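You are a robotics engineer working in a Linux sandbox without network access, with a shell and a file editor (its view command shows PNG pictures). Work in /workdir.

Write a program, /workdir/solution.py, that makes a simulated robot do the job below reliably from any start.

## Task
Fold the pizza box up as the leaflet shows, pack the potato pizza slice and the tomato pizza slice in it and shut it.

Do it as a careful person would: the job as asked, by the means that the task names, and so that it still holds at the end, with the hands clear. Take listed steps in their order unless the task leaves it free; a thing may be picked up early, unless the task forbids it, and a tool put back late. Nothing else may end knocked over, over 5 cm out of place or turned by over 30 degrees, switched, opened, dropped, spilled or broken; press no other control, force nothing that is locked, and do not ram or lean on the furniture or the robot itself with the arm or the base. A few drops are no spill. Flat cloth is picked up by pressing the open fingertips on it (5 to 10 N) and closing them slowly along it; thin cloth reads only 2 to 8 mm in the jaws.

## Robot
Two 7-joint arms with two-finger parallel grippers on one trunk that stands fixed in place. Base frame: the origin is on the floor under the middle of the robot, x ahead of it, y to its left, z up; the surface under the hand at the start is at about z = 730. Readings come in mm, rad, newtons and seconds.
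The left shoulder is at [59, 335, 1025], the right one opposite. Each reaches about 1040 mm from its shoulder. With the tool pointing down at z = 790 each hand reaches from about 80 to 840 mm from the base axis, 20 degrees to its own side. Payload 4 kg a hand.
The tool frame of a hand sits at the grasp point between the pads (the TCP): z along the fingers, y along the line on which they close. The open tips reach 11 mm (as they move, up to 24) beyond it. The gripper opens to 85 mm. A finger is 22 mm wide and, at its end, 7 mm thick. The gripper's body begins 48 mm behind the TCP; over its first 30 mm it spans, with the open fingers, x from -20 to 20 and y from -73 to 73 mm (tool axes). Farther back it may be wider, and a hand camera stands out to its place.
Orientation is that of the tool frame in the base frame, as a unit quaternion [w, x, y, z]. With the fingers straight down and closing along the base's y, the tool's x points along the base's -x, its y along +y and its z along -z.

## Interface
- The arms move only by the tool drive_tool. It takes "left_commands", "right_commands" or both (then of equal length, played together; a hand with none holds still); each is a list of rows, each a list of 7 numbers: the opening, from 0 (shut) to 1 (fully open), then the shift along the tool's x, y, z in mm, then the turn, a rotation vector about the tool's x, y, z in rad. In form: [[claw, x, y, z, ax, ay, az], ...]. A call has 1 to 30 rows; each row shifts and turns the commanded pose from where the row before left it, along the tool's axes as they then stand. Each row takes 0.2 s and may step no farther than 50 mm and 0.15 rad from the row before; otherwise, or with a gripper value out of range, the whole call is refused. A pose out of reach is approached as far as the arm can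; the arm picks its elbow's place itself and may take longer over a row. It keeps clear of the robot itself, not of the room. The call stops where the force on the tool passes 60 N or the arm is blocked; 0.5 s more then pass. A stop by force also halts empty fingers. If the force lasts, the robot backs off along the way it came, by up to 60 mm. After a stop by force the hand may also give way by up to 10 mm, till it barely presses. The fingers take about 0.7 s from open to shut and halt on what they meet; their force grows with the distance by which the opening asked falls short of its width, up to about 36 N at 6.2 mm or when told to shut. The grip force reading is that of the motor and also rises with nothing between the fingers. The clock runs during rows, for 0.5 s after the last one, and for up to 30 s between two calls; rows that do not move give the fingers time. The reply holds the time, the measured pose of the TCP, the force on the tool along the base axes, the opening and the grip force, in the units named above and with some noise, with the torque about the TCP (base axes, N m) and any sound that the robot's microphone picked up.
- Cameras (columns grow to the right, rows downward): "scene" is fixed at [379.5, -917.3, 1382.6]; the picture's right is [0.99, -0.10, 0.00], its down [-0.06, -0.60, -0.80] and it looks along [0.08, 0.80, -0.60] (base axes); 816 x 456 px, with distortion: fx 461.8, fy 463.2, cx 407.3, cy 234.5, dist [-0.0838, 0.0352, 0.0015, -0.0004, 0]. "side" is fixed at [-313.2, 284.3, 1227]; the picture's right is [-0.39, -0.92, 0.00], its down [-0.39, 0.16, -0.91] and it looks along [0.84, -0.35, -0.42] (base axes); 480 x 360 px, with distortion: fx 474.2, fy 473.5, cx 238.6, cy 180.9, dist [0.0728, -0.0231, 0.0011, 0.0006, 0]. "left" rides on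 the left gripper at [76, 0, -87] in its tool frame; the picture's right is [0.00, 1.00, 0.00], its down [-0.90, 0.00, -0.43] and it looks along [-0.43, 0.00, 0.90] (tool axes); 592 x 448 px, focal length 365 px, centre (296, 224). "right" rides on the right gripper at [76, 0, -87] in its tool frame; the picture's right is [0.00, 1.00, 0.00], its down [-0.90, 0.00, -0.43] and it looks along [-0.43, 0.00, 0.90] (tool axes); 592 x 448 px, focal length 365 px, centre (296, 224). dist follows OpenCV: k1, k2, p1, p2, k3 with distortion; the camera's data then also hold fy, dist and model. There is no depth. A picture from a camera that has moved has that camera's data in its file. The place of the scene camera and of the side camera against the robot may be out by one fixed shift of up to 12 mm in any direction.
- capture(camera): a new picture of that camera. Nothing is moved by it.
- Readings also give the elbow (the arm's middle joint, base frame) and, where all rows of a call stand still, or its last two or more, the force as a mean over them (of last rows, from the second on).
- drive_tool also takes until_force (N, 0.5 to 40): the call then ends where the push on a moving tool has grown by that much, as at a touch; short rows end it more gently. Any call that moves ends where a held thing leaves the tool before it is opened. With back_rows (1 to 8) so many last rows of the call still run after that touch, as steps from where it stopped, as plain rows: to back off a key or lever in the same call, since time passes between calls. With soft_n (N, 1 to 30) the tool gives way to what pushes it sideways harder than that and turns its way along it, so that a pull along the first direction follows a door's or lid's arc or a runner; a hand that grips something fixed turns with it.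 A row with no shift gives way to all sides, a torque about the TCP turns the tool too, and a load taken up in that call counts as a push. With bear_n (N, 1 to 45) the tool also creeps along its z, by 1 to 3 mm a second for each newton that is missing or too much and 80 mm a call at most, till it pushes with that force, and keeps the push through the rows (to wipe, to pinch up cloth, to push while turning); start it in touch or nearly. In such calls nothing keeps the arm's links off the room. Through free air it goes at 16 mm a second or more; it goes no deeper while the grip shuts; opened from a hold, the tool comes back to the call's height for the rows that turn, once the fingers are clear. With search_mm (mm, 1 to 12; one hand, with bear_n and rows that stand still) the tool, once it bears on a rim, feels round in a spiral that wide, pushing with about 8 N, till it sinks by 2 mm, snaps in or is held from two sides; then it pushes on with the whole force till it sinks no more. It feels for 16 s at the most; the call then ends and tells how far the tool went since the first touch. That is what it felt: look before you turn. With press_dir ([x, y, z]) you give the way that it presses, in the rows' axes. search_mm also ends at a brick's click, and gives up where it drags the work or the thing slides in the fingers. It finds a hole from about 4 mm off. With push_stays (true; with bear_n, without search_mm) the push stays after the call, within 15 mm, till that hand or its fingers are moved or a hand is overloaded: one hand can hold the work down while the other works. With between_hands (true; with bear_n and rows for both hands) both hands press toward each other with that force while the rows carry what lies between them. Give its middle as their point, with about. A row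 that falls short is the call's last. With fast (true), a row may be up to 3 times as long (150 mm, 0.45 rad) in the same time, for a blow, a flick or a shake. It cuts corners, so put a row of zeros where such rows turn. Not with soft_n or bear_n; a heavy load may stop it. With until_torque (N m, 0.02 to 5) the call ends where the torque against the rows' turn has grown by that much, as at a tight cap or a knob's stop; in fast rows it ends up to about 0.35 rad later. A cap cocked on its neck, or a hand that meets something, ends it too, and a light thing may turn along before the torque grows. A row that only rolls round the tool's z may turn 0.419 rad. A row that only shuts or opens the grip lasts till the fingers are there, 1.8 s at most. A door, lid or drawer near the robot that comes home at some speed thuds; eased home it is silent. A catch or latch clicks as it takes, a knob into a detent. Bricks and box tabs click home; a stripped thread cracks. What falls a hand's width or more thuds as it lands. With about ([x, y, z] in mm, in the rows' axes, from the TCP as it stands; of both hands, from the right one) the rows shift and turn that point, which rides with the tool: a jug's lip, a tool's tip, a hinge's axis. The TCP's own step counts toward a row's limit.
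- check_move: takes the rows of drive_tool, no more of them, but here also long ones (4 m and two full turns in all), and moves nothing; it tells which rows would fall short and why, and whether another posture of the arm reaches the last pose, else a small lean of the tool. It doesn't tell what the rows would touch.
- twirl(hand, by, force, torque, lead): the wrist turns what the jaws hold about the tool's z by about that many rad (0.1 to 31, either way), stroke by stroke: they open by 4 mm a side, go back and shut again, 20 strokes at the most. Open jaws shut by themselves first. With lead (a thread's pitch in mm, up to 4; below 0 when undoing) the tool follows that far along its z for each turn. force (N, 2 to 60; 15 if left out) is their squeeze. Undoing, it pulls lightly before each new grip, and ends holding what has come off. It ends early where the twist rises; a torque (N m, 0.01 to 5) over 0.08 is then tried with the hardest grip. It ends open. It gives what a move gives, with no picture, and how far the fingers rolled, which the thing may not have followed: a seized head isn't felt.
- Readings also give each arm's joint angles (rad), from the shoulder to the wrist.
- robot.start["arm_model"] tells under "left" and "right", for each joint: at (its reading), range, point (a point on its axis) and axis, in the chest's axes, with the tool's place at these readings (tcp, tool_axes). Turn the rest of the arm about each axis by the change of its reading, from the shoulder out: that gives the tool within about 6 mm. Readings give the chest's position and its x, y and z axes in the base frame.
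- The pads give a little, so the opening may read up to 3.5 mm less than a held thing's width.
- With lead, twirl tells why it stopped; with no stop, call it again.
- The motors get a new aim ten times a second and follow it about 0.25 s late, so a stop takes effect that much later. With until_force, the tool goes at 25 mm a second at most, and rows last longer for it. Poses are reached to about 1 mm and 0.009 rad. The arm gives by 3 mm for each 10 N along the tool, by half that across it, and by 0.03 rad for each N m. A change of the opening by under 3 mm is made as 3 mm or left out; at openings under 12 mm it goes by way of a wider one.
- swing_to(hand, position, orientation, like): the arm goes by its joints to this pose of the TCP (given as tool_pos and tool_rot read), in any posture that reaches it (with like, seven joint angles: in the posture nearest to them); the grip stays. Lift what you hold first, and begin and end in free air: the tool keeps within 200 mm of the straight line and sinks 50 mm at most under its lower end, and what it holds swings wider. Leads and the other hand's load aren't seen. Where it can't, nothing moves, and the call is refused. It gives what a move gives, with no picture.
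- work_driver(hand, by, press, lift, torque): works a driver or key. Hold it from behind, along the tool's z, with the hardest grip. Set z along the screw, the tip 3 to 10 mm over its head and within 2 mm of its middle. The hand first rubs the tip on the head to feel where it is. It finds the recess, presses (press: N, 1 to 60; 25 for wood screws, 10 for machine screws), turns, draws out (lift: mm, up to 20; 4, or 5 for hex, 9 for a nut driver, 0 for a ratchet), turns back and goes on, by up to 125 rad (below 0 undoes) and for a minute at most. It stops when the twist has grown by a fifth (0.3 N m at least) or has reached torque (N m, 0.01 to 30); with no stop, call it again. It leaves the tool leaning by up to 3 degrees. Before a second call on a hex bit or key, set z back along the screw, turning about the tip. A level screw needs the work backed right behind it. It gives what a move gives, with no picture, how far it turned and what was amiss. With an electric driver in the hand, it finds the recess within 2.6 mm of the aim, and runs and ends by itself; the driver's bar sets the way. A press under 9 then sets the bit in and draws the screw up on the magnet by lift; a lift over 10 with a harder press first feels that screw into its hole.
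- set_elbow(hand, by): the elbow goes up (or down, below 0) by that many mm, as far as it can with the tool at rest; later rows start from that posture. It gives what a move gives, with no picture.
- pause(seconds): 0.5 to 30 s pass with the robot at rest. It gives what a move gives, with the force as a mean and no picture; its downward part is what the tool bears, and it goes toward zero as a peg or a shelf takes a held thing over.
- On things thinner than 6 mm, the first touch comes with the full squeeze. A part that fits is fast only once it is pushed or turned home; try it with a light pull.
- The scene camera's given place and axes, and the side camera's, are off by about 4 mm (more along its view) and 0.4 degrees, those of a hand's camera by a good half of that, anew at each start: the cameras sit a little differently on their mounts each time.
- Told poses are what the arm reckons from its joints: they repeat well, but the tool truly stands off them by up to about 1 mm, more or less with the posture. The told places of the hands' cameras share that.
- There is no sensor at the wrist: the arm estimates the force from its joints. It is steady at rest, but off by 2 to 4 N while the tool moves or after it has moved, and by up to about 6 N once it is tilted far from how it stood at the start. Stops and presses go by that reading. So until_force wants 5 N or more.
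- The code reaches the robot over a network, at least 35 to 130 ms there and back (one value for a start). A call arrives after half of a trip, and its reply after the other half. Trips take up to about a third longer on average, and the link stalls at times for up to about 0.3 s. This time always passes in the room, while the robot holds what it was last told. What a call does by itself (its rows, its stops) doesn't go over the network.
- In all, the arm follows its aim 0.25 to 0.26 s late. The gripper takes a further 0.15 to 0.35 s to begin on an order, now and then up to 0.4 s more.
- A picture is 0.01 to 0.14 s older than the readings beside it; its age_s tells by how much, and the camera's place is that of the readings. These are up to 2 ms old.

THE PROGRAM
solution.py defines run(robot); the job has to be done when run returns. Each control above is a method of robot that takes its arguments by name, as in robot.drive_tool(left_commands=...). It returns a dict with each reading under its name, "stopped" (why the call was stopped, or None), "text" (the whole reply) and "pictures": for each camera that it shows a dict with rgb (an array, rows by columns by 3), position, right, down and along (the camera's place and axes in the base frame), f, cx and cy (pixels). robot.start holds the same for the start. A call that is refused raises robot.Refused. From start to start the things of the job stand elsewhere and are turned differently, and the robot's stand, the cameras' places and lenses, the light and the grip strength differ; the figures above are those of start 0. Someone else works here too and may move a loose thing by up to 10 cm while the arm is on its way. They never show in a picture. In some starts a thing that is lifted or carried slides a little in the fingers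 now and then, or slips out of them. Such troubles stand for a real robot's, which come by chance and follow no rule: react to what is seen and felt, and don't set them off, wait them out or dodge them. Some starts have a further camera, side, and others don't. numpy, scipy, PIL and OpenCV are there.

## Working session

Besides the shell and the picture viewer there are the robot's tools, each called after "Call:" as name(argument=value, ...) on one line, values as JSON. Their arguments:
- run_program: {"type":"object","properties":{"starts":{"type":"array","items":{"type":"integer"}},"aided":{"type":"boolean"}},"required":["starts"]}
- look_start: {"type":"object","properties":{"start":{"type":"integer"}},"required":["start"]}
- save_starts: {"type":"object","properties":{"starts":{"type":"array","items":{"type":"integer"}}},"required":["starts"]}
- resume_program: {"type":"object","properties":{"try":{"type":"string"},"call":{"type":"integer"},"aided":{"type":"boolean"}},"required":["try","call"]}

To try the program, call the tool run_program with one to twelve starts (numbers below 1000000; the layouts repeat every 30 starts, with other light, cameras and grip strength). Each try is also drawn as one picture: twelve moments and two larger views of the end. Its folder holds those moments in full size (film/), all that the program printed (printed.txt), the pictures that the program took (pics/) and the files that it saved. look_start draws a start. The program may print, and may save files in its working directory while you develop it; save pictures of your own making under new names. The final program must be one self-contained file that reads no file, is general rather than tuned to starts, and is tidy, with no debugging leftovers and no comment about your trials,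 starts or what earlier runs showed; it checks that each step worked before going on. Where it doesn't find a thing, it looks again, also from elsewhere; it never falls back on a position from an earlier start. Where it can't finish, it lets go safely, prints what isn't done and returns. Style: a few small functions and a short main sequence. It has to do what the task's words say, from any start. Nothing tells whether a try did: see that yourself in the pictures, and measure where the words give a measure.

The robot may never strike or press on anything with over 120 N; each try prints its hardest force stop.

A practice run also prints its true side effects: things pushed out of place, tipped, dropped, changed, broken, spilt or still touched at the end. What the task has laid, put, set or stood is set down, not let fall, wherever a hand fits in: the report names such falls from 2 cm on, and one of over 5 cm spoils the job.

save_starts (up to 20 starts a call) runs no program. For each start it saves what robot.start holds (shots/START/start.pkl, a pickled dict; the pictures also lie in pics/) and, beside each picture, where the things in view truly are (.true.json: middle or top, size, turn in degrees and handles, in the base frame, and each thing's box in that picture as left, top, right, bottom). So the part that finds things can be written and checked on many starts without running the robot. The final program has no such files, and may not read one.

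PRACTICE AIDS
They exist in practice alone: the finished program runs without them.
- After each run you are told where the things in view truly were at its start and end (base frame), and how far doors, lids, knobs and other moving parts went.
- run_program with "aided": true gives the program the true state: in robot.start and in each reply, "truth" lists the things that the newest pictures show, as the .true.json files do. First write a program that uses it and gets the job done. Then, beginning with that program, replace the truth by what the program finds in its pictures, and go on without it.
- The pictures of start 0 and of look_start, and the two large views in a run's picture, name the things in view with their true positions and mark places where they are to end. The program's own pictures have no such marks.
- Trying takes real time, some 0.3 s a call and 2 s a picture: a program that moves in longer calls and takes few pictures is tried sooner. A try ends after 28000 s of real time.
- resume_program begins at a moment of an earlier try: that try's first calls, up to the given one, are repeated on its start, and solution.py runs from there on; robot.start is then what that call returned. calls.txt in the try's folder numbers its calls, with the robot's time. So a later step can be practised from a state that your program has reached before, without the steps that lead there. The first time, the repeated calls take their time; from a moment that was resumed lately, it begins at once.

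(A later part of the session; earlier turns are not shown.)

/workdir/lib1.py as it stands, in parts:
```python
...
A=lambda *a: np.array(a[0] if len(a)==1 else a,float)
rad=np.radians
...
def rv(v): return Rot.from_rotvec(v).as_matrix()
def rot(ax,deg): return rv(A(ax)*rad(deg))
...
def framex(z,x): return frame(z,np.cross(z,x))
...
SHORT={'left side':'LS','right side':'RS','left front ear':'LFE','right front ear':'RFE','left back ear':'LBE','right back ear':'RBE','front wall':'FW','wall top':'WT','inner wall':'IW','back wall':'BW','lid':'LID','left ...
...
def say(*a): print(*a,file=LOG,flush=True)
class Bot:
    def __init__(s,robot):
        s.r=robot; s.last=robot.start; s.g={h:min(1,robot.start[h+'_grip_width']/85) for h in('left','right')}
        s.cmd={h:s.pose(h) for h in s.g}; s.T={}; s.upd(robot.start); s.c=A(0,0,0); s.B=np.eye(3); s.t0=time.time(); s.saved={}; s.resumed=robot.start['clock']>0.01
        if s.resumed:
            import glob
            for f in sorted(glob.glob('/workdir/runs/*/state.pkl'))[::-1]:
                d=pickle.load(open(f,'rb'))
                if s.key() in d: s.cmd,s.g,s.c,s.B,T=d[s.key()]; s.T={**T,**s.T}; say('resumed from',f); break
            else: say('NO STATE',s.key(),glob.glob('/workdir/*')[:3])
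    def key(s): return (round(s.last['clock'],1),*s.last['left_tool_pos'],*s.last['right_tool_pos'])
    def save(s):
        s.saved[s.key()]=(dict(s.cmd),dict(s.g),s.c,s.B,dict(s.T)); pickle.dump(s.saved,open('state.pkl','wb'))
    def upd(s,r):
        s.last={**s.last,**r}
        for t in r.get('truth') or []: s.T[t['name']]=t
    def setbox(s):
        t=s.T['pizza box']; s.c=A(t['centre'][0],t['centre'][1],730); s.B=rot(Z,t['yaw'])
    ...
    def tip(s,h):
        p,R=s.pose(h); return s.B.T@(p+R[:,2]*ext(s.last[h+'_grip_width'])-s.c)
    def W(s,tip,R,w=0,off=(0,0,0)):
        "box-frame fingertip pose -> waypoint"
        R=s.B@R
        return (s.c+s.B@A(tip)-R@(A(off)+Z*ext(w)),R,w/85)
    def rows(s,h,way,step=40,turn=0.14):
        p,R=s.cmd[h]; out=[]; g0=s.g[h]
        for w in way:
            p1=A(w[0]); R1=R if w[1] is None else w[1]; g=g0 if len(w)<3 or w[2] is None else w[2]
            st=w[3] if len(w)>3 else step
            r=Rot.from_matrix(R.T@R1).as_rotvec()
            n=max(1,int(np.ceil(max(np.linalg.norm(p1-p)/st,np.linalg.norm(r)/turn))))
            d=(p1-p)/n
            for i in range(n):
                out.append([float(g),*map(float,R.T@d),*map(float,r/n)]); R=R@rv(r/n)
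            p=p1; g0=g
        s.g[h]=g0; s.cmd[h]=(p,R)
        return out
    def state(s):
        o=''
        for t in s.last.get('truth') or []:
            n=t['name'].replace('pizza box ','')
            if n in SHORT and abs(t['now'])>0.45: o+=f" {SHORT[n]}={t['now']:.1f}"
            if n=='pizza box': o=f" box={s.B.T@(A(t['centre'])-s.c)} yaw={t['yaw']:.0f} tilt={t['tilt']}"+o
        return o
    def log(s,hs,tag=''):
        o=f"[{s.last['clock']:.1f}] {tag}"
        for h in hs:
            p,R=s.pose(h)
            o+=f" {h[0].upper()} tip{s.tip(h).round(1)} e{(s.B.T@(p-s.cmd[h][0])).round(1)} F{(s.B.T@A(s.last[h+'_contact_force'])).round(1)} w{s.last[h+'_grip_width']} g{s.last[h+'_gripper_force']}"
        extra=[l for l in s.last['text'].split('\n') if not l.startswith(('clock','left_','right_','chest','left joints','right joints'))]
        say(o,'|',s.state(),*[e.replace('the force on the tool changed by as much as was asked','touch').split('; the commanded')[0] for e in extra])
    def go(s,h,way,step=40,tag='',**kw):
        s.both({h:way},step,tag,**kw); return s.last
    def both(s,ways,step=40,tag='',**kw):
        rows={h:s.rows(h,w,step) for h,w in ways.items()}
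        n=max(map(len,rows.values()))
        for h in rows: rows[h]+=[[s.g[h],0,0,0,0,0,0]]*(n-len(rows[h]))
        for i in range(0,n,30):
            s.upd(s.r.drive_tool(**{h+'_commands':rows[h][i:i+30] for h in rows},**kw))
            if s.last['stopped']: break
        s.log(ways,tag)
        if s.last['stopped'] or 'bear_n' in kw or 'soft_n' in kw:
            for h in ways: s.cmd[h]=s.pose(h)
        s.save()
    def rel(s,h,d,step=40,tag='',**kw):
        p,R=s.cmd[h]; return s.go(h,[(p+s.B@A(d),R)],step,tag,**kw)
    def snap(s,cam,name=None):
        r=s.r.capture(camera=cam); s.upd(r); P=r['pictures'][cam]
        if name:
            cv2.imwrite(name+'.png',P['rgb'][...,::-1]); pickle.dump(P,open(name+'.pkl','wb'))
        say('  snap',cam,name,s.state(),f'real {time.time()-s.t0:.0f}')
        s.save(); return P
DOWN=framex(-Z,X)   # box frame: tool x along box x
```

View /workdir/runs/013_start8/film.png

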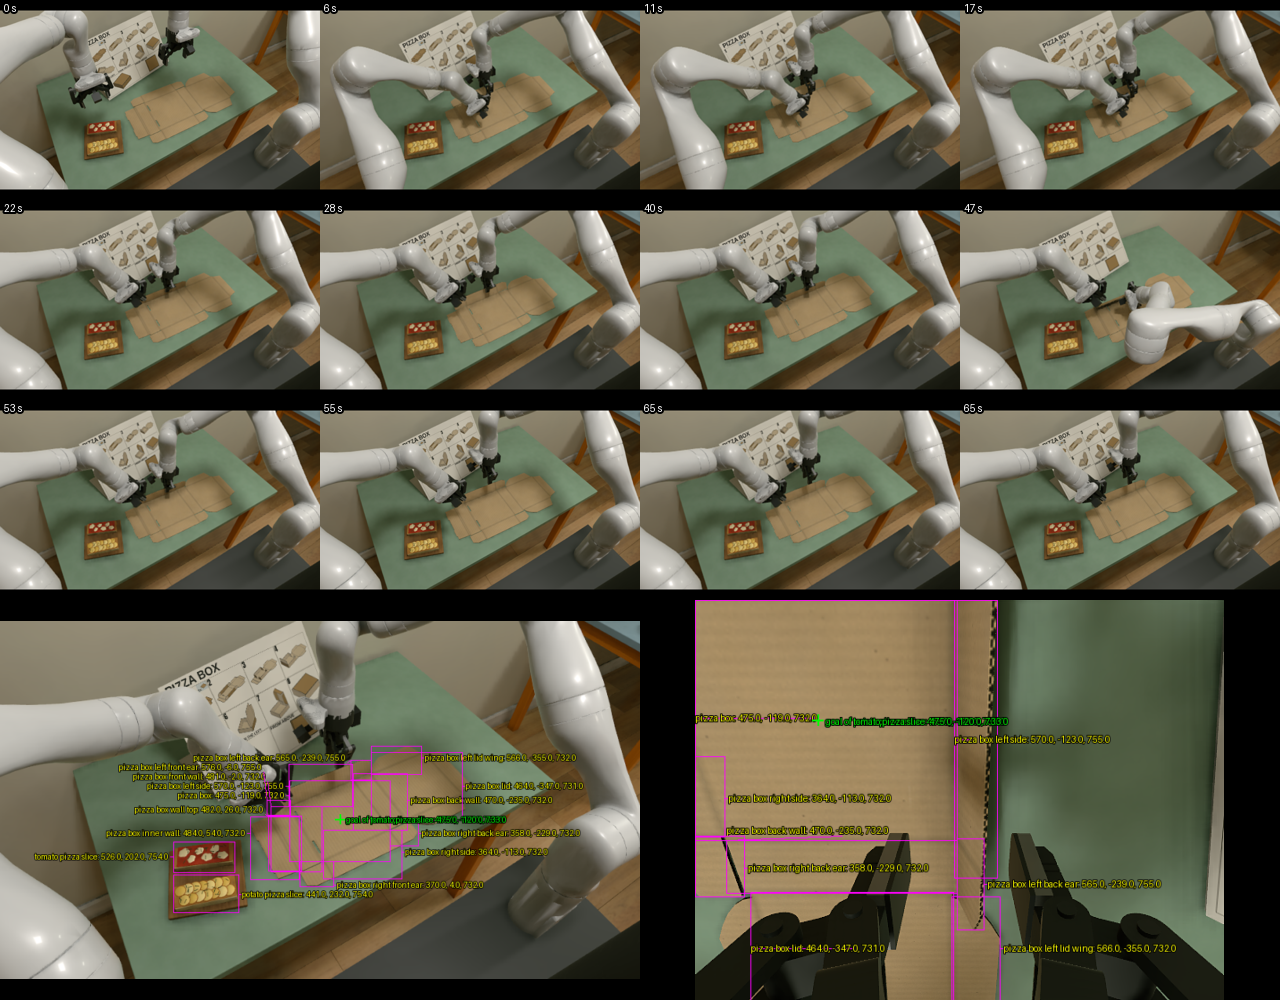

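```bash
cd /workdir && cat > main1.py <<'E'
def run(robot):
    b=Bot(robot); sx=-1; y=35
    H=rot(X,30)@DOWN
    V=framex(-Z,-Y)
    P=lambda a,w,r=20: b.W(A(sx*86.5,y,1.3)+rot(Y,-sx*(a-90))@A(0,0,r),rot(Y,-sx*(a-90))@V,w)
    b.go('right',[P(t,0) for t in np.arange(90,136,5)],tag=f'over')
    for i in range(2):
        b.upd(robot.pause(seconds=10)); b.log(['right']); say(b.B.T@A(b.last['right_moment']))
    b.go('right',[P(90,0)],tag='back'); say(b.B.T@A(b.last['right_moment']))
    b.go('right',[P(90,40,25)]*4+[P(90,40,80)],tag=f'open')
    b.setbox()
    b.both({'left':[b.W((10,-30,40),H),b.W((10,-30,10),H)],'right':[b.W((-130,y,80),V,0)]})
    b.both({'left':[b.W((10,-30,-10),H)],'right':[b.W((-130,y,30),V,0)]},8)
    T=lambda x,z: b.W((x,y,z),V,0)
    for path,tag in [([(-85,34),(-70,31),(-60,24)],'p1'),([(-85,34),(-70,31),(-60,24),(-55,17)],'p2'),([(-85,34),(-70,31),(-60,24),(-55,17),(-52,9)],'p3'),([(-85,34),(-70,31),(-60,24),(-55,17),(-52,9),(-52,0)],'p4')]:
        b.go('right',[T(*p) for p in path],8,tag=tag)
        b.go('right',[T(*p) for p in path[::-1]+[(-130,34)]],10,tag='rest')
    b.upd(robot.pause(seconds=10)); b.log(['right'])
E
cat lib1.py main1.py > solution.py
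```

```text
(no output)
```

Call:
resume_program(try="013_start8", call=29, aided=true)

```text
start 8: the program ran to its end; ended at 118 s after 16 calls; force stops 3, the hardest at 61 N; side effects: pizza box is still touched; pizza box left side is still touched; picture: runs/014_start8/film.png
truly, at the start (base frame, mm): pizza box middle [477.0, -117.0, 731.0], turned 177.0 degrees; potato pizza slice middle [441.0, 232.0, 754.0], turned -17.0 degrees; pizza box inside top [477.0, -119.0, 733.0], turned 177.0 degrees; tomato pizza slice middle [526.0, 202.0, 754.0], turned -22.0 degrees; small serving board middle [483.0, 217.0, 736.0], turned -19.0 degrees; pizza box inner wall middle [486.0, 56.0, 731.0], turned to 0.0 degrees (shut 90.0, open 0.0); pizza box left side middle [588.0, -123.0, 731.0], turned to 0.0 degrees (shut 90.0, open 0.0); pizza box back wall middle [471.0, -234.0, 731.0], turned to -0.0 degrees (shut 90.0, open 0.0); pizza box left back ear middle [582.0, -239.0, 731.0], turned to 0.0 degrees (shut 90.0, open 0.0); pizza box wall top middle [484.0, 28.0, 731.0], turned to -0.0 degrees (shut 90.0, open 0.0); pizza box front wall middle [483.0, 0.0, 731.0], turned to -0.0 degrees (shut 90.0, open 0.0); pizza box right side middle [365.0, -111.0, 731.0], turned to 0.0 degrees (shut 90.0, open 0.0); pizza box left front ear middle [594.0, -5.0, 731.0], turned to -0.0 degrees (shut 90.0, open 0.0); pizza box right back ear middle [360.0, -228.0, 731.0], turned to 0.0 degrees (shut 90.0, open 0.0); pizza box lid middle [465.0, -345.0, 731.0], turned to 0.0 degrees (shut 90.0, open 0.0); pizza box right front ear middle [371.0, 6.0, 731.0], turned to -0.0 degrees (shut 90.0, open 0.0)
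truly, at the end (base frame, mm): pizza box middle [489.0, -78.0, 746.0], turned 157.0 degrees; potato pizza slice middle [449.0, 250.0, 754.0], turned -13.0 degrees; pizza box inside top [488.0, -80.0, 747.0], turned 157.0 degrees; tomato pizza slice middle [536.0, 226.0, 754.0], turned -18.0 degrees; pizza box left side middle [567.0, -112.0, 785.0], turned to 80.8 degrees (shut 90.0, open 0.0); pizza box right side middle [387.0, -35.0, 732.0], turned to 9.0 degrees (shut 90.0, open 0.0); pizza box left back ear middle [522.0, -219.0, 786.0], turned to -0.7 degrees (shut 90.0, open 0.0); pizza box right front ear middle [433.0, 73.0, 732.0], turned to 0.9 degrees (shut 90.0, open 0.0); pizza box front wall middle [535.0, 29.0, 746.0], turned to 1.2 degrees (shut 90.0, open 0.0); pizza box wall top middle [546.0, 55.0, 746.0], turned to 0.3 degrees (shut 90.0, open 0.0); pizza box back wall middle [443.0, -186.0, 747.0], turned to 1.8 degrees (shut 90.0, open 0.0); pizza box inner wall middle [557.0, 81.0, 747.0], turned to 0.2 degrees (shut 90.0, open 0.0); pizza box left front ear middle [614.0, -4.0, 784.0], turned to -0.9 degrees (shut 90.0, open 0.0); pizza box right back ear middle [341.0, -142.0, 733.0], turned to 0.2 degrees (shut 90.0, open 0.0); pizza box left lid wing middle [489.0, -330.0, 768.0], turned to 0.1 degrees (shut 90.0, open 0.0); pizza box lid middle [398.0, -288.0, 751.0], turned to -0.2 degrees (shut 90.0, open 0.0)
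truly, parts that move: pizza box inner wall turns from 90 (shut) to 0 (open) degrees: 0 at the start, 0 to 0.2 on the way, 0.2 at the end; pizza box left side turns from 90 (shut) to 0 (open) degrees: 0 at the start, 0 to 134.7 on the way, 80.8 at the end; pizza box back wall turns from 90 (shut) to 0 (open) degrees: -0 at the start, -1.4 to 2.4 on the way, 1.8 at the end; pizza box left back ear turns from 90 (shut) to 0 (open) degrees: 0 at the start, -0.7 to 0.1 on the way, -0.7 at the end; pizza box wall top turns from 90 (shut) to 0 (open) degrees: -0 at the start, -0 to 0.3 on the way, 0.3 at the end; pizza box front wall turns from 90 (shut) to 0 (open) degrees: -0 at the start, -0 to 2.2 on the way, 1.2 at the end; pizza box right side turns from 90 (shut) to 0 (open) degrees: 0 at the start, 0 to 21.1 on the way, 9 at the end; pizza box left front ear turns from 90 (shut) to 0 (open) degrees: -0 at the start, -1.1 to -0 on the way, -0.9 at the end
```

```bash
cd /workdir && cat $(ls -d runs/* | tail -1)/log.txt | cut -c1-240
```

```text
NO STATE (53.0, 483.9, 14.4, 900.1, 562.3, -155.9, 776.1) ['/workdir/t.py', '/workdir/shots', '/workdir/solution.py']
[55.6] over R tip[ 547.  -144.2  745.5] e[ 601.6 -179.3  737. ] F[-1.  -0.2  1.4] w2.7 g31.1 |  box=[470. -94. 732.] yaw=168 tilt=0 LS=92.5 stops so far: 1, the hardest at 60 N stopped in row 3 (right hand): the force on the tool passed its
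[66.2]  R tip[ 546.9 -143.4  745.5] e[-0.2  0.8  0. ] F[-0.6  0.2  0.8] w2.7 g31.0 |  box=[470. -93. 732.] yaw=168 tilt=0 LS=92.6 stops so far: 1, the hardest at 60 N
[-0.15  0.11  0.16]
[76.7]  R tip[ 546.9 -143.4  745.5] e[-0.2  0.8  0. ] F[-0.5 -0.3  0.2] w2.7 g30.5 |  box=[470. -93. 732.] yaw=168 tilt=0 LS=92.6 stops so far: 1, the hardest at 60 N
[0.03 0.01 0.19]
[77.8] back R tip[ 528.  -128.2  734.6] e[ 612.7 -163.7  713.4] F[-1.1 -1.1 -0.2] w2.7 g30.3 |  box=[459. -67. 732.] yaw=159 tilt=0 LS=93.4 stops so far: 2, the hardest at 60 N stopped in row 3 (right hand): the force on the tool passed its
[ 0.06 -0.08 -0.01]
[78.9] open R tip[ 518.9 -120.7  732.3] e[ 602.3 -156.1  652.1] F[-3.9  0.4  6.6] w26.9 g5.5 |  box=[450. -56. 731.] yaw=156 tilt=0 LS=80.9 stops so far: 3, the hardest at 61 N stopped in row 3 (right hand): the force on the tool passed its
[80.3]  L tip[  7.8 -28.5  19.7] e[-2.   1.3  9.6] F[ 4.2 -4.8 20. ] w0.0 g27.8 R tip[-131.    36.2   74.9] e[-1.1  1.5 -5. ] F[ 0.5  1.4 -5. ] w3.1 g30.7 |  box=[-50.26   7.18  38.  ] yaw=158 tilt=22 LS=68.0 RS=21.1 FW=2.2 RFE=2.4 BW=1.0 L
[82.2]  L tip[  5.3 -27.9   7.6] e[-4.2  1.9 17.4] F[ 5.  -5.2 34.1] w0.0 g28.2 R tip[-140.9   41.    27. ] e[-10.5   6.2  -2.9] F[-11.1   8.1  -4.4] w3.1 g30.7 |  box=[-55.55   9.2   13.  ] yaw=156 tilt=7 LS=83.8 RS=7.9 LBE=-0.7 RFE=1.8 FW
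[85.3] p1 R tip[-104.2   63.2   24.7] e[-42.1  27.1   0.7] F[ 2.1 -1.1 -2.1] w3.1 g30.7 |  box=[-18.8   29.94  12.  ] yaw=156 tilt=6 LS=89.3 FW=1.5 LBE=-0.7 RFE=1.2 RS=6.7 BW=-1.4 LFE=-0.9 LID=-1.0 stops so far: 4, the hardest at 61 N stopp
[88.9] rest R tip[-127.9   35.2   32.3] e[ 2.  -0.  -1.6] F[ 5.2  0.2 -1. ] w3.1 g30.8 |  box=[-41.84   5.46  15.  ] yaw=157 tilt=9 LS=80.6 RS=9.0 LBE=-0.7 RFE=1.1 FW=1.2 BW=2.4 LFE=-0.9 stops so far: 4, the hardest at 61 N
[91.8] p2 R tip[-62.3  35.7  16. ] e[-6.9  0.7 -0.8] F[-6.7  0.4 -4.3] w3.5 g30.7 |  box=[22.34 -1.    7.  ] yaw=153 tilt=3 LS=87.5 FW=1.0 LBE=-0.7 RS=6.6 LFE=-0.9 RFE=1.0 LID=-1.6 stops so far: 4, the hardest at 61 N
[94.6] rest R tip[-128.    34.4   33.7] e[ 1.9 -0.6 -0.2] F[ 6.   1.5 -2.7] w3.1 g30.8 |  box=[-41.43   4.54  16.  ] yaw=158 tilt=9 LS=80.6 RS=9.1 LBE=-0.7 RFE=1.0 FW=1.5 BW=1.8 LFE=-0.9 stops so far: 4, the hardest at 61 N
[97.9] p3 R tip[-56.5  33.9  10.7] e[-4.3 -1.1  1.8] F[-2.4  0.5 -1. ] w3.1 g31.1 |  box=[28.63 -0.39  4.  ] yaw=155 tilt=2 LS=89.0 FW=0.9 LBE=-0.7 LFE=-0.9 RS=6.6 RFE=0.9 LID=-0.8 stops so far: 4, the hardest at 61 N
[100.9] rest R tip[-127.    34.5   33.9] e[ 2.9 -0.6 -0. ] F[ 4.8  1.2 -1.9] w3.1 g31.5 |  box=[-40.52   4.95  16.  ] yaw=158 tilt=9 LS=80.4 RS=9.1 LBE=-0.7 RFE=0.9 FW=1.4 BW=1.8 LFE=-0.9 stops so far: 4, the hardest at 61 N
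[104.7] p4 R tip[-53.5  33.7   5.4] e[-1.3 -1.3  5.5] F[ 1.2  1.6 11.5] w2.7 g30.4 |  box=[32.69  0.33  1.  ] yaw=156 tilt=0 LS=90.2 FW=0.9 LBE=-0.7 LFE=-0.9 RS=6.6 RFE=0.9 stops so far: 4, the hardest at 61 N
[107.8] rest R tip[-129.8   35.8   33.6] e[ 0.1  0.8 -0.3] F[ 3.8  0.1 -1.1] w3.1 g30.8 |  box=[-43.66   4.64  16.  ] yaw=157 tilt=9 LS=80.8 RS=8.9 LBE=-0.7 RFE=0.9 FW=1.2 BW=1.8 LFE=-0.9 stops so far: 4, the hardest at 61 N
[118.4]  R tip[-130.2   35.7   34. ] e[-0.2  0.6  0.1] F[ 3.7  0.2 -1.1] w3.1 g30.7 |  box=[-44.58   4.24  16.  ] yaw=157 tilt=9 LS=80.8 RS=9.0 LBE=-0.7 RFE=0.9 FW=1.2 BW=1.8 LFE=-0.9 stops so far: 4, the hardest at 61 N
```

```bash
cd /workdir && python3 -c "
import pickle
d=pickle.load(open('runs/013_start8/state.pkl','rb'))
print(list(d)[-4:])
"; ls -la runs/013_start8/state.pkl runs/014_start8/; cat runs/014_start8/calls.txt | sed -n '27,33p'
```

```text
[(49.8, 483.6, 14.3, 900.3, 550.4, -155.7, 777.1), (51.1, 483.8, 14.3, 900.1, 550.1, -156.5, 776.5), (53.0, 483.7, 14.4, 900.2, 562.5, -155.7, 776.1), (54.7, 483.7, 14.3, 900.2, 562.0, -157.1, 853.8)]
-rw-r--r-- 1 agent agent 104782 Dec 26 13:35 runs/013_start8/state.pkl

runs/014_start8/:
total 1316
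drwxr-xr-x  3 agent agent    4096 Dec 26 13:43 .
drwxr-xr-x 14 agent agent    4096 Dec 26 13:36 ..
-rw-r--r--  1 agent agent     920 Jan  1  1970 calls.txt
drwxr-xr-x  2 agent agent    4096 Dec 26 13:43 film
-rw-r--r--  1 agent agent 1267477 Jan  1  1970 film.png
-rw-r--r--  1 agent agent    4034 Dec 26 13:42 log.txt
-rw-r--r--  1 agent agent       0 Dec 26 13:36 printed.txt
-rw-r--r--  1 agent agent    6444 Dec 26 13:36 solution.py
-rw-r--r--  1 agent agent   45811 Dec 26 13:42 state.pkl
27 49.8 s drive_tool
28 51.1 s drive_tool
29 53.0 s drive_tool
30 55.6 s drive_tool
31 66.2 s pause
32 76.7 s pause
33 77.8 s drive_tool
```

```bash
cd /workdir && python3 - <<'E'
s=open('lib1.py').read()
old=s[s.index("            for f in sorted(glob.glob('/workdir/runs/*/state.pkl'))"):s.index("    def key(s)")]
new='''            k=A(s.key())
            for f in sorted(glob.glob('/workdir/runs/*/state.pkl'))[::-1]:
                d=pickle.load(open(f,'rb')); m=min(d,key=lambda q: np.abs(A(q)-k).max())
                if np.abs(A(m)-k).max()<0.9: s.cmd,s.g,s.c,s.B,T=d[m]; s.T={**T,**s.T}; say('resumed from',f); break
            else: raise SystemExit('NO STATE')
'''
s=s.replace(old,new)
s=s.replace("        s.save()\n    def rel","        s.save()\n        if 'passed its' in s.last['text']: raise SystemExit('force stop')\n    def rel")
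s=s.replace("'left joints','right joints'))]","'left joints','right joints','stops so far'))]")
open('lib1.py','w').write(s)
E
rm runs/014_start8/state.pkl; cat lib1.py main1.py > solution.py
```

```text
(no output)
```

Call:
resume_program(try="013_start8", call=29, aided=true)

```text
start 8: the program ran to its end; ended at 121 s after 16 calls; force stops 0; side effects: pizza box is still touched; picture: runs/015_start8/film.png
truly, at the start (base frame, mm): pizza box middle [477.0, -117.0, 731.0], turned 177.0 degrees; potato pizza slice middle [441.0, 232.0, 754.0], turned -17.0 degrees; pizza box inside top [477.0, -119.0, 733.0], turned 177.0 degrees; tomato pizza slice middle [526.0, 202.0, 754.0], turned -22.0 degrees; small serving board middle [483.0, 217.0, 736.0], turned -19.0 degrees; pizza box inner wall middle [486.0, 56.0, 731.0], turned to 0.0 degrees (shut 90.0, open 0.0); pizza box left side middle [588.0, -123.0, 731.0], turned to 0.0 degrees (shut 90.0, open 0.0); pizza box back wall middle [471.0, -234.0, 731.0], turned to -0.0 degrees (shut 90.0, open 0.0); pizza box left back ear middle [582.0, -239.0, 731.0], turned to 0.0 degrees (shut 90.0, open 0.0); pizza box wall top middle [484.0, 28.0, 731.0], turned to -0.0 degrees (shut 90.0, open 0.0); pizza box front wall middle [483.0, 0.0, 731.0], turned to -0.0 degrees (shut 90.0, open 0.0); pizza box right side middle [365.0, -111.0, 731.0], turned to 0.0 degrees (shut 90.0, open 0.0); pizza box left front ear middle [594.0, -5.0, 731.0], turned to -0.0 degrees (shut 90.0, open 0.0); pizza box right back ear middle [360.0, -228.0, 731.0], turned to 0.0 degrees (shut 90.0, open 0.0); pizza box lid middle [465.0, -345.0, 731.0], turned to 0.0 degrees (shut 90.0, open 0.0); pizza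 box right front ear middle [371.0, 6.0, 731.0], turned to -0.0 degrees (shut 90.0, open 0.0)
truly, at the end (base frame, mm): pizza box middle [480.0, -121.0, 731.0], turned 177.0 degrees; potato pizza slice middle [441.0, 232.0, 754.0], turned -17.0 degrees; pizza box inside top [480.0, -123.0, 733.0], turned 177.0 degrees; tomato pizza slice middle [526.0, 202.0, 754.0], turned -22.0 degrees; pizza box left side middle [567.0, -126.0, 757.0], turned to 88.7 degrees (shut 90.0, open 0.0); pizza box front wall middle [486.0, -5.0, 732.0], turned to 0.1 degrees (shut 90.0, open 0.0); pizza box left back ear middle [577.0, -238.0, 756.0], turned to -35.9 degrees (shut 90.0, open 0.0); pizza box wall top middle [487.0, 24.0, 732.0], turned to 0.0 degrees (shut 90.0, open 0.0); pizza box right side middle [368.0, -115.0, 732.0], turned to 0.2 degrees (shut 90.0, open 0.0); pizza box right front ear middle [375.0, 2.0, 732.0], turned to 0.0 degrees (shut 90.0, open 0.0); pizza box left front ear middle [590.0, -15.0, 756.0], turned to -35.9 degrees (shut 90.0, open 0.0); pizza box inner wall middle [489.0, 51.0, 732.0], turned to -0.0 degrees (shut 90.0, open 0.0); pizza box back wall middle [473.0, -238.0, 732.0], turned to 0.1 degrees (shut 90.0, open 0.0); pizza box right back ear middle [362.0, -232.0, 732.0], turned to 0.2 degrees (shut 90.0, open 0.0); pizza box left lid wing middle [569.0, -358.0, 732.0], turned to 0.0 degrees (shut 90.0, open 0.0); pizza box leaflet middle [809.0, -71.0, 863.0], turned -77.0 degrees
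truly, parts that move: pizza box inner wall turns from 90 (shut) to 0 (open) degrees: 0 at the start, 0 to 0 on the way, -0 at the end; pizza box left side turns from 90 (shut) to 0 (open) degrees: 0 at the start, 0 to 156.9 on the way, 88.7 at the end; pizza box back wall turns from 90 (shut) to 0 (open) degrees: -0 at the start, -0 to 0.2 on the way, 0.1 at the end; pizza box left back ear turns from 90 (shut) to 0 (open) degrees: 0 at the start, -61 to 0 on the way, -35.9 at the end; pizza box wall top turns from 90 (shut) to 0 (open) degrees: -0 at the start, -0 to -0 on the way, 0 at the end; pizza box front wall turns from 90 (shut) to 0 (open) degrees: -0 at the start, -0 to 0.1 on the way, 0.1 at the end; pizza box right side turns from 90 (shut) to 0 (open) degrees: 0 at the start, 0 to 0.2 on the way, 0.2 at the end; pizza box left front ear turns from 90 (shut) to 0 (open) degrees: -0 at the start, -61.1 to -0 on the way, -35.9 at the end
```

```bash
cd /workdir && cat $(ls -d runs/* | tail -1)/log.txt | cut -c1-240
```

```text
resumed from /workdir/runs/013_start8/state.pkl
[56.5] over R tip[-72.2  35.1  17.3] e[0.2 0.1 1.9] F[1.6 0.3 6.9] w2.7 g31.2 |  box=[-1.1   1.94  1.  ] yaw=177 tilt=0 LS=134.8 LBE=-0.6 LFE=-0.6
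[67.1]  R tip[-72.4  35.2  17.3] e[0.1 0.2 1.9] F[1.3 0.3 7. ] w2.7 g31.4 |  box=[-1.1   1.94  1.  ] yaw=177 tilt=0 LS=134.8 LBE=-0.8 LFE=-0.7
[-0.08 -0.2   0.32]
[77.6]  R tip[-72.4  35.2  17.3] e[0.1 0.2 1.9] F[ 1.2 -0.1  6.6] w2.7 g31.1 |  box=[-1.1   1.94  1.  ] yaw=177 tilt=0 LS=134.9 LBE=-0.8 LFE=-0.8
[ 0.07 -0.17  0.16]
[80.5] back R tip[-88.1  35.8  23.9] e[-1.5  0.5  2.7] F[ 1.5 -1.3  7.5] w2.7 g31.0 |  box=[-2.15  2.89  2.  ] yaw=177 tilt=0 LS=90.2 LBE=-0.8 LFE=-0.8
[0.72 0.2  0.06]
[82.2] open R tip[-87.3  35.1  81.6] e[-0.8  0.2  0.3] F[1.1 0.8 0.7] w40.2 g0.1 |  box=[-2.15  2.89  1.  ] yaw=177 tilt=0 LS=80.1 LBE=-0.8 LFE=-0.8
[83.9]  L tip[ 10.9 -29.3   9.5] e[ 1.   0.7 -0.5] F[-0.5 -1.8 -0.8] w0.0 g28.7 R tip[-130.3   35.7   79.6] e[-0.2  0.7 -0.4] F[ 1.  -0.2  1.8] w0.0 g29.1 |  box=[0. 0. 1.] yaw=177 tilt=0 LS=80.1 LBE=-0.8 LFE=-0.8
[86.0]  L tip[  9.8 -28.5   3.9] e[-0.1  1.3 13.7] F[ 3.  -7.4 24. ] w0.0 g28.0 R tip[-130.5   35.1   29.9] e[-0.5  0.1 -0.1] F[ 0.1 -0.4  1.2] w0.0 g29.1 |  box=[-0.05  1.    1.  ] yaw=177 tilt=0 LS=80.1 LBE=-0.8 LFE=-0.8
[88.6] p1 R tip[-65.3  35.1  27.5] e[-4.9  0.2  3.5] F[-6.4  1.   3.3] w0.0 g28.7 |  box=[-0.05  1.    1.  ] yaw=177 tilt=0 LS=137.1 LBE=-4.2 LFE=-4.2
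[91.2] rest R tip[-130.5   34.6   34.1] e[-0.5 -0.4  0.1] F[ 1.4 -0.5  1. ] w0.0 g28.9 |  box=[-0.05  1.    1.  ] yaw=177 tilt=0 LS=80.6 LBE=-1.0 LFE=-1.0
[94.1] p2 R tip[-62.5  35.1  24.5] e[-7.   0.2  7.5] F[-7.9  0.2 10.4] w0.0 g28.9 |  box=[-0.05  1.    1.  ] yaw=177 tilt=0 LS=142.2 LBE=-14.3 LFE=-14.3
[96.9] rest R tip[-130.2   34.9   33.5] e[-0.2 -0.1 -0.5] F[ 0.3 -0.3  1.1] w0.0 g29.4 |  box=[-0.05  1.    1.  ] yaw=177 tilt=0 LS=82.2 LBE=-4.5 LFE=-4.6
[100.2] p3 R tip[-60.4  35.   21.6] e[-7.8  0.1 12.6] F[-7.   2.1 19.6] w0.0 g29.1 |  box=[-0.05  1.    1.  ] yaw=177 tilt=0 LS=147.0 LBE=-27.0 LFE=-27.1
[103.2] rest R tip[-129.9   35.1   34.2] e[0.1 0.1 0.2] F[ 1.4 -0.6  1.1] w0.0 g29.7 |  box=[-0.05  1.    1.  ] yaw=177 tilt=0 LS=84.5 LBE=-13.0 LFE=-13.0
[106.9] p4 R tip[-56.9  35.   16.3] e[-4.5 -0.  16.3] F[-0.4  3.1 25.1] w0.0 g29.2 |  box=[-0.05  1.    1.  ] yaw=177 tilt=0 LS=156.9 LBE=-61.0 LFE=-61.1
[110.1] rest R tip[-130.    34.8   33.7] e[-0.  -0.2 -0.3] F[0.9 0.1 0.3] w0.0 g29.3 |  box=[-0.05  1.    1.  ] yaw=177 tilt=0 LS=88.7 LBE=-35.9 LFE=-35.9
[120.6]  R tip[-130.1   34.9   34.2] e[-0.1 -0.1  0.2] F[ 0.8 -0.1  0.3] w0.0 g29.0 |  box=[-1.05  0.95  1.  ] yaw=177 tilt=0 LS=88.7 LBE=-35.9 LFE=-35.9
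```

```bash
cd /workdir && python3 - <<'E'
s=open('lib1.py').read()
s=s.replace("n=max(1,int(np.ceil(max(np.linalg.norm(p1-p)/st,np.linalg.norm(r)/turn))))",
"roll=np.linalg.norm(p1-p)<1e-6 and np.linalg.norm(r[:2])<1e-6\n            n=max(1,int(np.ceil(max(np.linalg.norm(p1-p)/st,np.linalg.norm(r)/(0.41 if roll else turn)))))")
s=s.replace("out.append([float(g),*map(float,R.T@d),*map(float,r/n)]); R=R@rv(r/n)",
"out.append([float(g),0,0,0,0,0,float(r[2]/n)] if roll else [float(g),*map(float,R.T@d),*map(float,r/n)]); R=R@rv(r/n)")
s=s.replace("o+=f\" {h[0].upper()} tip{s.tip(h).round(1)} e{(s.B.T@(p-s.cmd[h][0])).round(1)} F{(s.B.T@A(s.last[h+'_contact_force'])).round(1)} w{s.last[h+'_grip_width']} g{s.last[h+'_gripper_force']}\"",
"f=lambda v: ','.join(f'{x:.0f}' for x in v); o+=f\" {h[0].upper()} t({f(s.tip(h))}) e({f(s.B.T@(p-s.cmd[h][0]))}) F({f(s.B.T@A(s.last[h+'_contact_force']))}) w{s.last[h+'_grip_width']}\"+(f' da{da:.0f}' if (da:=np.degrees(Rot.from_matrix(R.T@s.cmd[h][1]).magnitude()))>2.5 else '')")
s=s.replace("if n in SHORT and abs(t['now'])>0.45: o+=f\" {SHORT[n]}={t['now']:.1f}\"",
"if n in SHORT and abs(t['now']-s.ang.get(n,0))>0.9: o+=f\" {SHORT[n]}={t['now']:.0f}\"; s.ang[n]=t['now']")
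s=s.replace("o=f\" box={s.B.T@(A(t['centre'])-s.c)} yaw={t['yaw']:.0f} tilt={t['tilt']}\"+o","o=' box=%.0f,%.0f,%.0f'%tuple(s.B.T@(A(t['centre'])-s.c))+f\" y{t['yaw']:.0f}\"+(f\" tilt{t['tilt']}\" if t['tilt'] else '')+o")
s=s.replace("s.T={}; s.upd","s.T={}; s.ang={}; s.upd")
s+='''
def ori(az,lx=0,ly=0): return rot(Y,ly)@rot(X,lx)@framex(-Z,[np.cos(rad(az)),np.sin(rad(az)),0])
L,R_='left','right'
def allang(b):
    say('ANG',' '.join(f"{v}={b.T['pizza box '+k]['now']:.0f}" for k,v in SHORT.items() if 'pizza box '+k in b.T))
'''
open('lib1.py','w').write(s)
E
cat > steps1.py <<'E'
OWN={L:-1,R_:1}; OTHER={L:R_,R_:L}
def lean(h,deg,ly=0): return ori(90*OWN[h],-OWN[h]*deg,ly)
def ready(b):
    p={h:b.c+b.B@A(0,OWN[h]*170,260) for h in OWN}
    b.both({h:[(p[h],b.B@ori(0),0)]+[(p[h],b.B@ori(-OWN[h]*a),0) for a in (90,180,270)] for h in OWN},tag='ready')
def side(b,sx,y=30):
    H=lean(L,30)
    def Q(u,z,w=70,ln=5):
        R=lean(R_,0,sx*ln); sg=np.sign(R[0,1])*sx
        return b.W((sx*(86.5+u),y,z),R,w,(0,sg*w/2,0))
    b.both({L:[b.W((0,-15,80),H),b.W((0,-15,10),H)],R_:[Q(57,80),Q(57,5)]})
    b.both({L:[b.W((0,-18,-14),H),b.W((6*sx,-18,-14),H)],R_:[Q(55,-0.5)]*6+[Q(38,0)]},4.5,tag='load')
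    arc=lambda a,r,dz,**k: Q((50-r)*np.cos(rad(a)),(50-r)*np.sin(rad(a))+dz,**k)
    b.go(R_,[arc(a,12,1) for a in (3,6,10,14,18,22,26,30)],10,tag='a30')
    b.go(R_,[Q(50,16),Q(56,10),Q(56,2),Q(49,2),Q(43,2)]+[arc(a,7,-4) for a in (14,20,26,32,38,44,50)]+[Q(22,27),Q(15,25)],10,tag='u15')
    P=lambda a,w,r=22: b.W(A(sx*86.5,y,1.3)+rot(Y,-sx*(a-90))@A(0,0,r),lean(R_,0,-sx*(a-90)),w)
    b.go(R_,[Q(15,25,w,0) for w in (55,40,30)]+[P(90,20),P(90,10),P(90,0),P(90,0),P(90,0)],15,tag='pinch')
    b.go(L,[b.W((0,-20,15),H),b.W((0,-100,90),H)])
    b.go(R_,[P(t,0) for t in np.linspace(90,137,7)]+[P(137,0)]*15,tag='over')
    b.go(R_,[P(t,0) for t in np.linspace(130,90,6)]+[P(90,45)]*3+[P(90,45,85)],tag='open')
def hold(b,h,y=30):
    H=lean(h,30); s=OWN[h]
    return [b.W((0,s*y,80),H),b.W((0,s*y,10),H)],[b.W((0,s*(y+2),-8),H)]
def ear(b,h,sx,shut=16):
    sy=OWN[h]; R=lean(h,0)
    E=lambda u,v,w=0,z=22: b.W((sx*(86.5+u),sy*(88.3+v),z),R,w)
    b.go(h,[E(38,38,0,75),E(38,38)],tag='ear')
    b.go(h,[E(10,40),E(-8,38),E(-22,30),E(-20,24,25),E(-10,18,50),E(-7,12,60)],12,tag='e90')
    b.go(h,[E(-7,-10,60),E(-7,-28,60)],12,tag='e130')
    b.go(h,[E(-7,-28,shut)]*8,tag='squeeze')
    b.go(h,[E(-7,-28,60)]*3+[E(-7,-5,60,35),E(-7,10,60,75)],20,tag='off')
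E
cat > main1.py <<'E'
def run(robot):
    b=Bot(robot); b.setbox()
    ready(b)
    for sx in (1,-1):
        side(b,sx); b.setbox()
    for h in (R_,L):
        o=OTHER[h]; a,p=hold(b,o)
        b.go(o,a); b.go(o,p,5)
        for sx in (-1,1) if h==R_ else (1,-1): ear(b,h,sx,16 if sx>0 else 24)
        b.both({o:[b.W((0,OWN[o]*30,20),lean(o,30)),b.W((0,OWN[o]*130,100),lean(o,30))],h:[b.W((0,OWN[h]*100,100),lean(h,20))]})
        b.setbox()
    b.snap('scene','s'); b.snap('left','l'); b.snap('right','r'); allang(b)
E
cat lib1.py steps1.py main1.py > solution.py
```

```text
(no output)
```

Call:
run_program(starts=[8], aided=true)

```text
start 8: the program ran to its end; ended at 105 s after 46 calls; force stops 0; side effects: none; picture: runs/016_start8/film.png
truly, at the start (base frame, mm): pizza box middle [477.0, -117.0, 731.0], turned 177.0 degrees; potato pizza slice middle [441.0, 232.0, 754.0], turned -17.0 degrees; pizza box inside top [477.0, -119.0, 733.0], turned 177.0 degrees; tomato pizza slice middle [526.0, 202.0, 754.0], turned -22.0 degrees; small serving board middle [483.0, 217.0, 736.0], turned -19.0 degrees; pizza box inner wall middle [486.0, 56.0, 731.0], turned to 0.0 degrees (shut 90.0, open 0.0); pizza box left side middle [588.0, -123.0, 731.0], turned to 0.0 degrees (shut 90.0, open 0.0); pizza box back wall middle [471.0, -234.0, 731.0], turned to -0.0 degrees (shut 90.0, open 0.0); pizza box left back ear middle [582.0, -239.0, 731.0], turned to 0.0 degrees (shut 90.0, open 0.0); pizza box wall top middle [484.0, 28.0, 731.0], turned to -0.0 degrees (shut 90.0, open 0.0); pizza box front wall middle [483.0, 0.0, 731.0], turned to -0.0 degrees (shut 90.0, open 0.0); pizza box right side middle [365.0, -111.0, 731.0], turned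 to 0.0 degrees (shut 90.0, open 0.0); pizza box left front ear middle [594.0, -5.0, 731.0], turned to -0.0 degrees (shut 90.0, open 0.0); pizza box right back ear middle [360.0, -228.0, 731.0], turned to 0.0 degrees (shut 90.0, open 0.0); pizza box lid middle [465.0, -345.0, 731.0], turned to 0.0 degrees (shut 90.0, open 0.0); pizza box right front ear middle [371.0, 6.0, 731.0], turned to -0.0 degrees (shut 90.0, open 0.0)
truly, at the end (base frame, mm): pizza box middle [529.0, -126.0, 731.0], turned 175.0 degrees; potato pizza slice middle [441.0, 232.0, 754.0], turned -17.0 degrees; pizza box inside top [529.0, -128.0, 733.0], turned 175.0 degrees; tomato pizza slice middle [526.0, 202.0, 754.0], turned -22.0 degrees; pizza box left front ear middle [604.0, -40.0, 765.0], turned to 82.6 degrees (shut 90.0, open 0.0); pizza box front wall middle [538.0, -10.0, 732.0], turned to 0.0 degrees (shut 90.0, open 0.0); pizza box back wall middle [520.0, -243.0, 732.0], turned to 0.1 degrees (shut 90.0, open 0.0); pizza box left back ear middle [590.0, -224.0, 764.0], turned to 82.0 degrees (shut 90.0, open 0.0); pizza box wall top middle [541.0, 18.0, 732.0], turned to -0.1 degrees (shut 90.0, open 0.0); pizza box inner wall middle [543.0, 46.0, 732.0], turned to -0.0 degrees (shut 90.0, open 0.0); pizza box lid middle [510.0, -354.0, 732.0], turned to -0.1 degrees (shut 90.0, open 0.0); pizza box right back ear middle [410.0, -233.0, 741.0], turned to 0.0 degrees (shut 90.0, open 0.0); pizza box right front ear middle [429.0, 0.0, 741.0], turned to -0.0 degrees (shut 90.0, open 0.0); pizza box left side middle [623.0, -134.0, 755.0], turned to 70.8 degrees (shut 90.0, open 0.0); pizza box right lid wing middle [409.0, -349.0, 732.0], turned to 0.2 degrees (shut 90.0, open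 0.0); pizza box left lid wing middle [611.0, -365.0, 732.0], turned to 0.1 degrees (shut 90.0, open 0.0)
truly, parts that move: pizza box inner wall turns from 90 (shut) to 0 (open) degrees: 0 at the start, 0 to 0 on the way, -0 at the end; pizza box left side turns from 90 (shut) to 0 (open) degrees: 0 at the start, 0 to 136.6 on the way, 70.8 at the end; pizza box back wall turns from 90 (shut) to 0 (open) degrees: -0 at the start, -0 to 0.2 on the way, 0.1 at the end; pizza box left back ear turns from 90 (shut) to 0 (open) degrees: 0 at the start, -2.9 to 152 on the way, 82 at the end; pizza box wall top turns from 90 (shut) to 0 (open) degrees: -0 at the start, -0.1 to -0 on the way, -0.1 at the end; pizza box front wall turns from 90 (shut) to 0 (open) degrees: -0 at the start, -0 to 0.6 on the way, 0 at the end; pizza box right side turns from 90 (shut) to 0 (open) degrees: 0 at the start, 0 to 47.6 on the way, 21.5 at the end; pizza box left front ear turns from 90 (shut) to 0 (open) degrees: -0 at the start, -2.8 to 153.6 on the way, 82.6 at the end
```

```bash
cd /workdir && cat $(ls -d runs/* | tail -1)/log.txt | cut -c1-240
```

```text
[5.5] ready L t(-1,-170,236) e(-1,0,-0) F(-0,-1,0) w0.0 R t(-0,171,237) e(-0,0,0) F(-0,-0,1) w0.0 |  box=0,0,1 y177
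[7.8]  L t(-1,-15,10) e(-1,-0,-0) F(-1,-2,-1) w0.0 R t(110,30,8) e(1,0,0) F(1,1,2) w70.6 |  box=0,0,1 y177
[10.6] load L t(-1,-15,8) e(-7,3,22) F(-2,-4,30) w0.0 R t(97,30,3) e(7,0,-1) F(14,1,2) w72.5 |  box=-1,-0,1 y177
[12.7] a30 R t(92,31,23) e(8,1,-1) F(13,2,1) w72.5 |  box=-2,1,1 y178 RS=23
[16.8] u15 R t(77,31,32) e(10,1,3) F(18,3,11) w73.3 |  box=-9,-0,1 y179 RS=43
[19.4] pinch R t(97,31,30) e(10,1,7) F(21,6,22) w10.1 |  box=-18,-3,1 y-180 RS=48
[20.9]  L t(0,-100,90) e(0,0,-0) F(-1,-2,-1) w0.0 |  box=-31,1,1 y178 RS=44
[23.2] over R t(71,29,17) e(0,-1,1) F(1,-1,3) w0.0 |  box=-51,4,1 y175 RS=20 stopped in row 10 (right hand): the held thing left the tool
[26.1] open R t(87,30,86) e(0,0,-0) F(0,0,1) w44.9 |  box=-50,4,1 y175
[28.4]  L t(1,-15,10) e(1,-0,-0) F(-1,-3,-1) w0.0 R t(-109,30,8) e(-1,0,-0) F(0,0,1) w71.0 |  box=0,0,1 y175
[31.2] load L t(-3,-13,8) e(3,5,22) F(15,-8,33) w0.0 R t(-101,32,9) e(-11,2,5) F(-19,0,1) w73.7 |  box=-2,3,1 y174 LS=8
[33.4] a30 R t(-93,32,31) e(-8,2,7) F(-12,1,5) w72.9 |  box=-2,3,1 y174 LS=35
[36.9] u15 R t(-70,30,34) e(-3,0,5) F(-6,0,4) w71.8 |  box=-4,3,1 y174 LS=72
[39.7] pinch R t(-90,30,27) e(-3,-0,4) F(-5,-0,3) w3.1 |  box=-4,3,1 y174 LS=91
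[41.2]  L t(0,-100,90) e(0,0,0) F(-1,-3,-1) w0.0 |  box=-1,3,1 y175 LS=90 RS=21
[46.7] over R t(-71,29,19) e(-0,-1,3) F(2,-0,6) w2.7 |  box=-3,3,1 y175 LS=137 LBE=-3 LFE=-3
[49.9] open R t(-86,29,88) e(0,-1,1) F(0,-1,1) w44.9 |  box=-0,2,1 y175 LS=76 LBE=-1 LFE=-1
[51.2]  L t(-0,-30,10) e(-0,0,0) F(-1,-2,-1) w0.0 |  box=0,0,1 y175
[52.6]  L t(-1,-30,8) e(-1,2,16) F(8,-7,23) w0.0 |  box=0,0,1 y175
[54.2] ear R t(-124,127,24) e(0,1,2) F(0,1,1) w0.0 |  box=0,0,1 y175
[57.0] e90 R t(-79,100,23) e(1,-0,1) F(1,1,2) w60.1 |  box=-1,-0,1 y175 LBE=90 LS=83
[59.1] e130 R t(-80,60,23) e(-0,-0,1) F(3,-1,1) w60.5 |  box=-1,1,1 y175 LBE=133 LS=77
[61.2] squeeze R t(-80,61,23) e(-1,1,1) F(-0,2,-0) w25.0 |  box=-1,1,1 y175 LBE=152 LS=86
[64.2] off R t(-79,98,76) e(0,-1,0) F(1,0,2) w60.5 |  box=-1,1,1 y175 LBE=82 LS=70
[66.5] ear R t(125,127,22) e(0,1,0) F(1,0,2) w0.0 |  box=-1,1,1 y175
[69.2] e90 R t(80,100,22) e(0,-0,0) F(2,1,1) w60.5 |  box=-1,1,1 y175
[70.6] e130 R t(80,61,23) e(0,0,0) F(0,0,1) w60.5 |  box=-2,1,1 y175
[72.8] squeeze R t(79,60,22) e(0,0,0) F(0,-0,1) w16.0 |  box=-2,1,1 y175
[74.9] off R t(79,98,76) e(-0,-0,1) F(-0,0,2) w60.5 |  box=-2,1,1 y175
[76.5]  L t(0,-130,100) e(0,0,0) F(-1,-1,-1) w0.0 R t(-1,100,101) e(-0,0,1) F(1,1,1) w0.0 |  box=-1,-0,1 y175
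[77.8]  R t(-0,30,10) e(-1,-0,0) F(2,1,0) w0.0 |  box=0,0,1 y175
[79.2]  R t(-0,30,8) e(-0,-2,16) F(9,2,31) w0.0 |  box=-1,-0,1 y175
[81.1] ear L t(125,-127,22) e(0,-1,-0) F(-0,-0,0) w0.0 |  box=-1,-0,1 y175
[83.8] e90 L t(80,-101,22) e(0,-1,-0) F(-1,-1,0) w59.7 |  box=-1,-0,1 y175
[85.2] e130 L t(80,-61,22) e(1,-0,-0) F(0,-0,0) w59.7 |  box=-1,-0,1 y175
[87.3] squeeze L t(81,-61,22) e(1,-1,0) F(-0,-1,-1) w16.0 |  box=-1,-0,1 y175
[89.7] off L t(80,-99,76) e(0,-0,0) F(-0,-1,-1) w60.5 |  box=-1,-0,1 y175
[92.0] ear L t(-124,-127,23) e(1,-1,1) F(-1,-1,-0) w0.0 |  box=-1,-0,1 y175
[94.9] e90 L t(-79,-101,22) e(1,-0,0) F(0,-1,1) w60.5 |  box=-1,-0,1 y175 LFE=90 LS=82
[97.0] e130 L t(-80,-61,22) e(-0,-0,0) F(-0,-1,0) w60.5 |  box=-1,-0,1 y175 LFE=134 LS=76
[99.2] squeeze L t(-80,-61,22) e(0,-1,0) F(-1,-1,0) w24.2 |  box=-1,-0,1 y175 LFE=154 LS=87
[102.1] off L t(-80,-99,75) e(-0,-0,-0) F(0,0,0) w59.7 |  box=-1,-0,1 y175 LFE=83 LS=71
[104.4]  R t(-0,130,100) e(-0,0,0) F(2,1,1) w0.0 L t(-0,-100,101) e(-0,-0,1) F(0,-1,-1) w0.0 |  box=-1,-0,1 y175
  snap scene s  box=0,0,1 y175 real 267
  snap left l  box=0,0,1 y175 real 268
  snap right r  box=0,0,1 y175 real 268
ANG LS=71 RS=22 LFE=83 RFE=-0 LBE=82 RBE=0 FW=0 WT=-0 IW=-0 BW=0 LID=-0 LW=0 RW=0
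```

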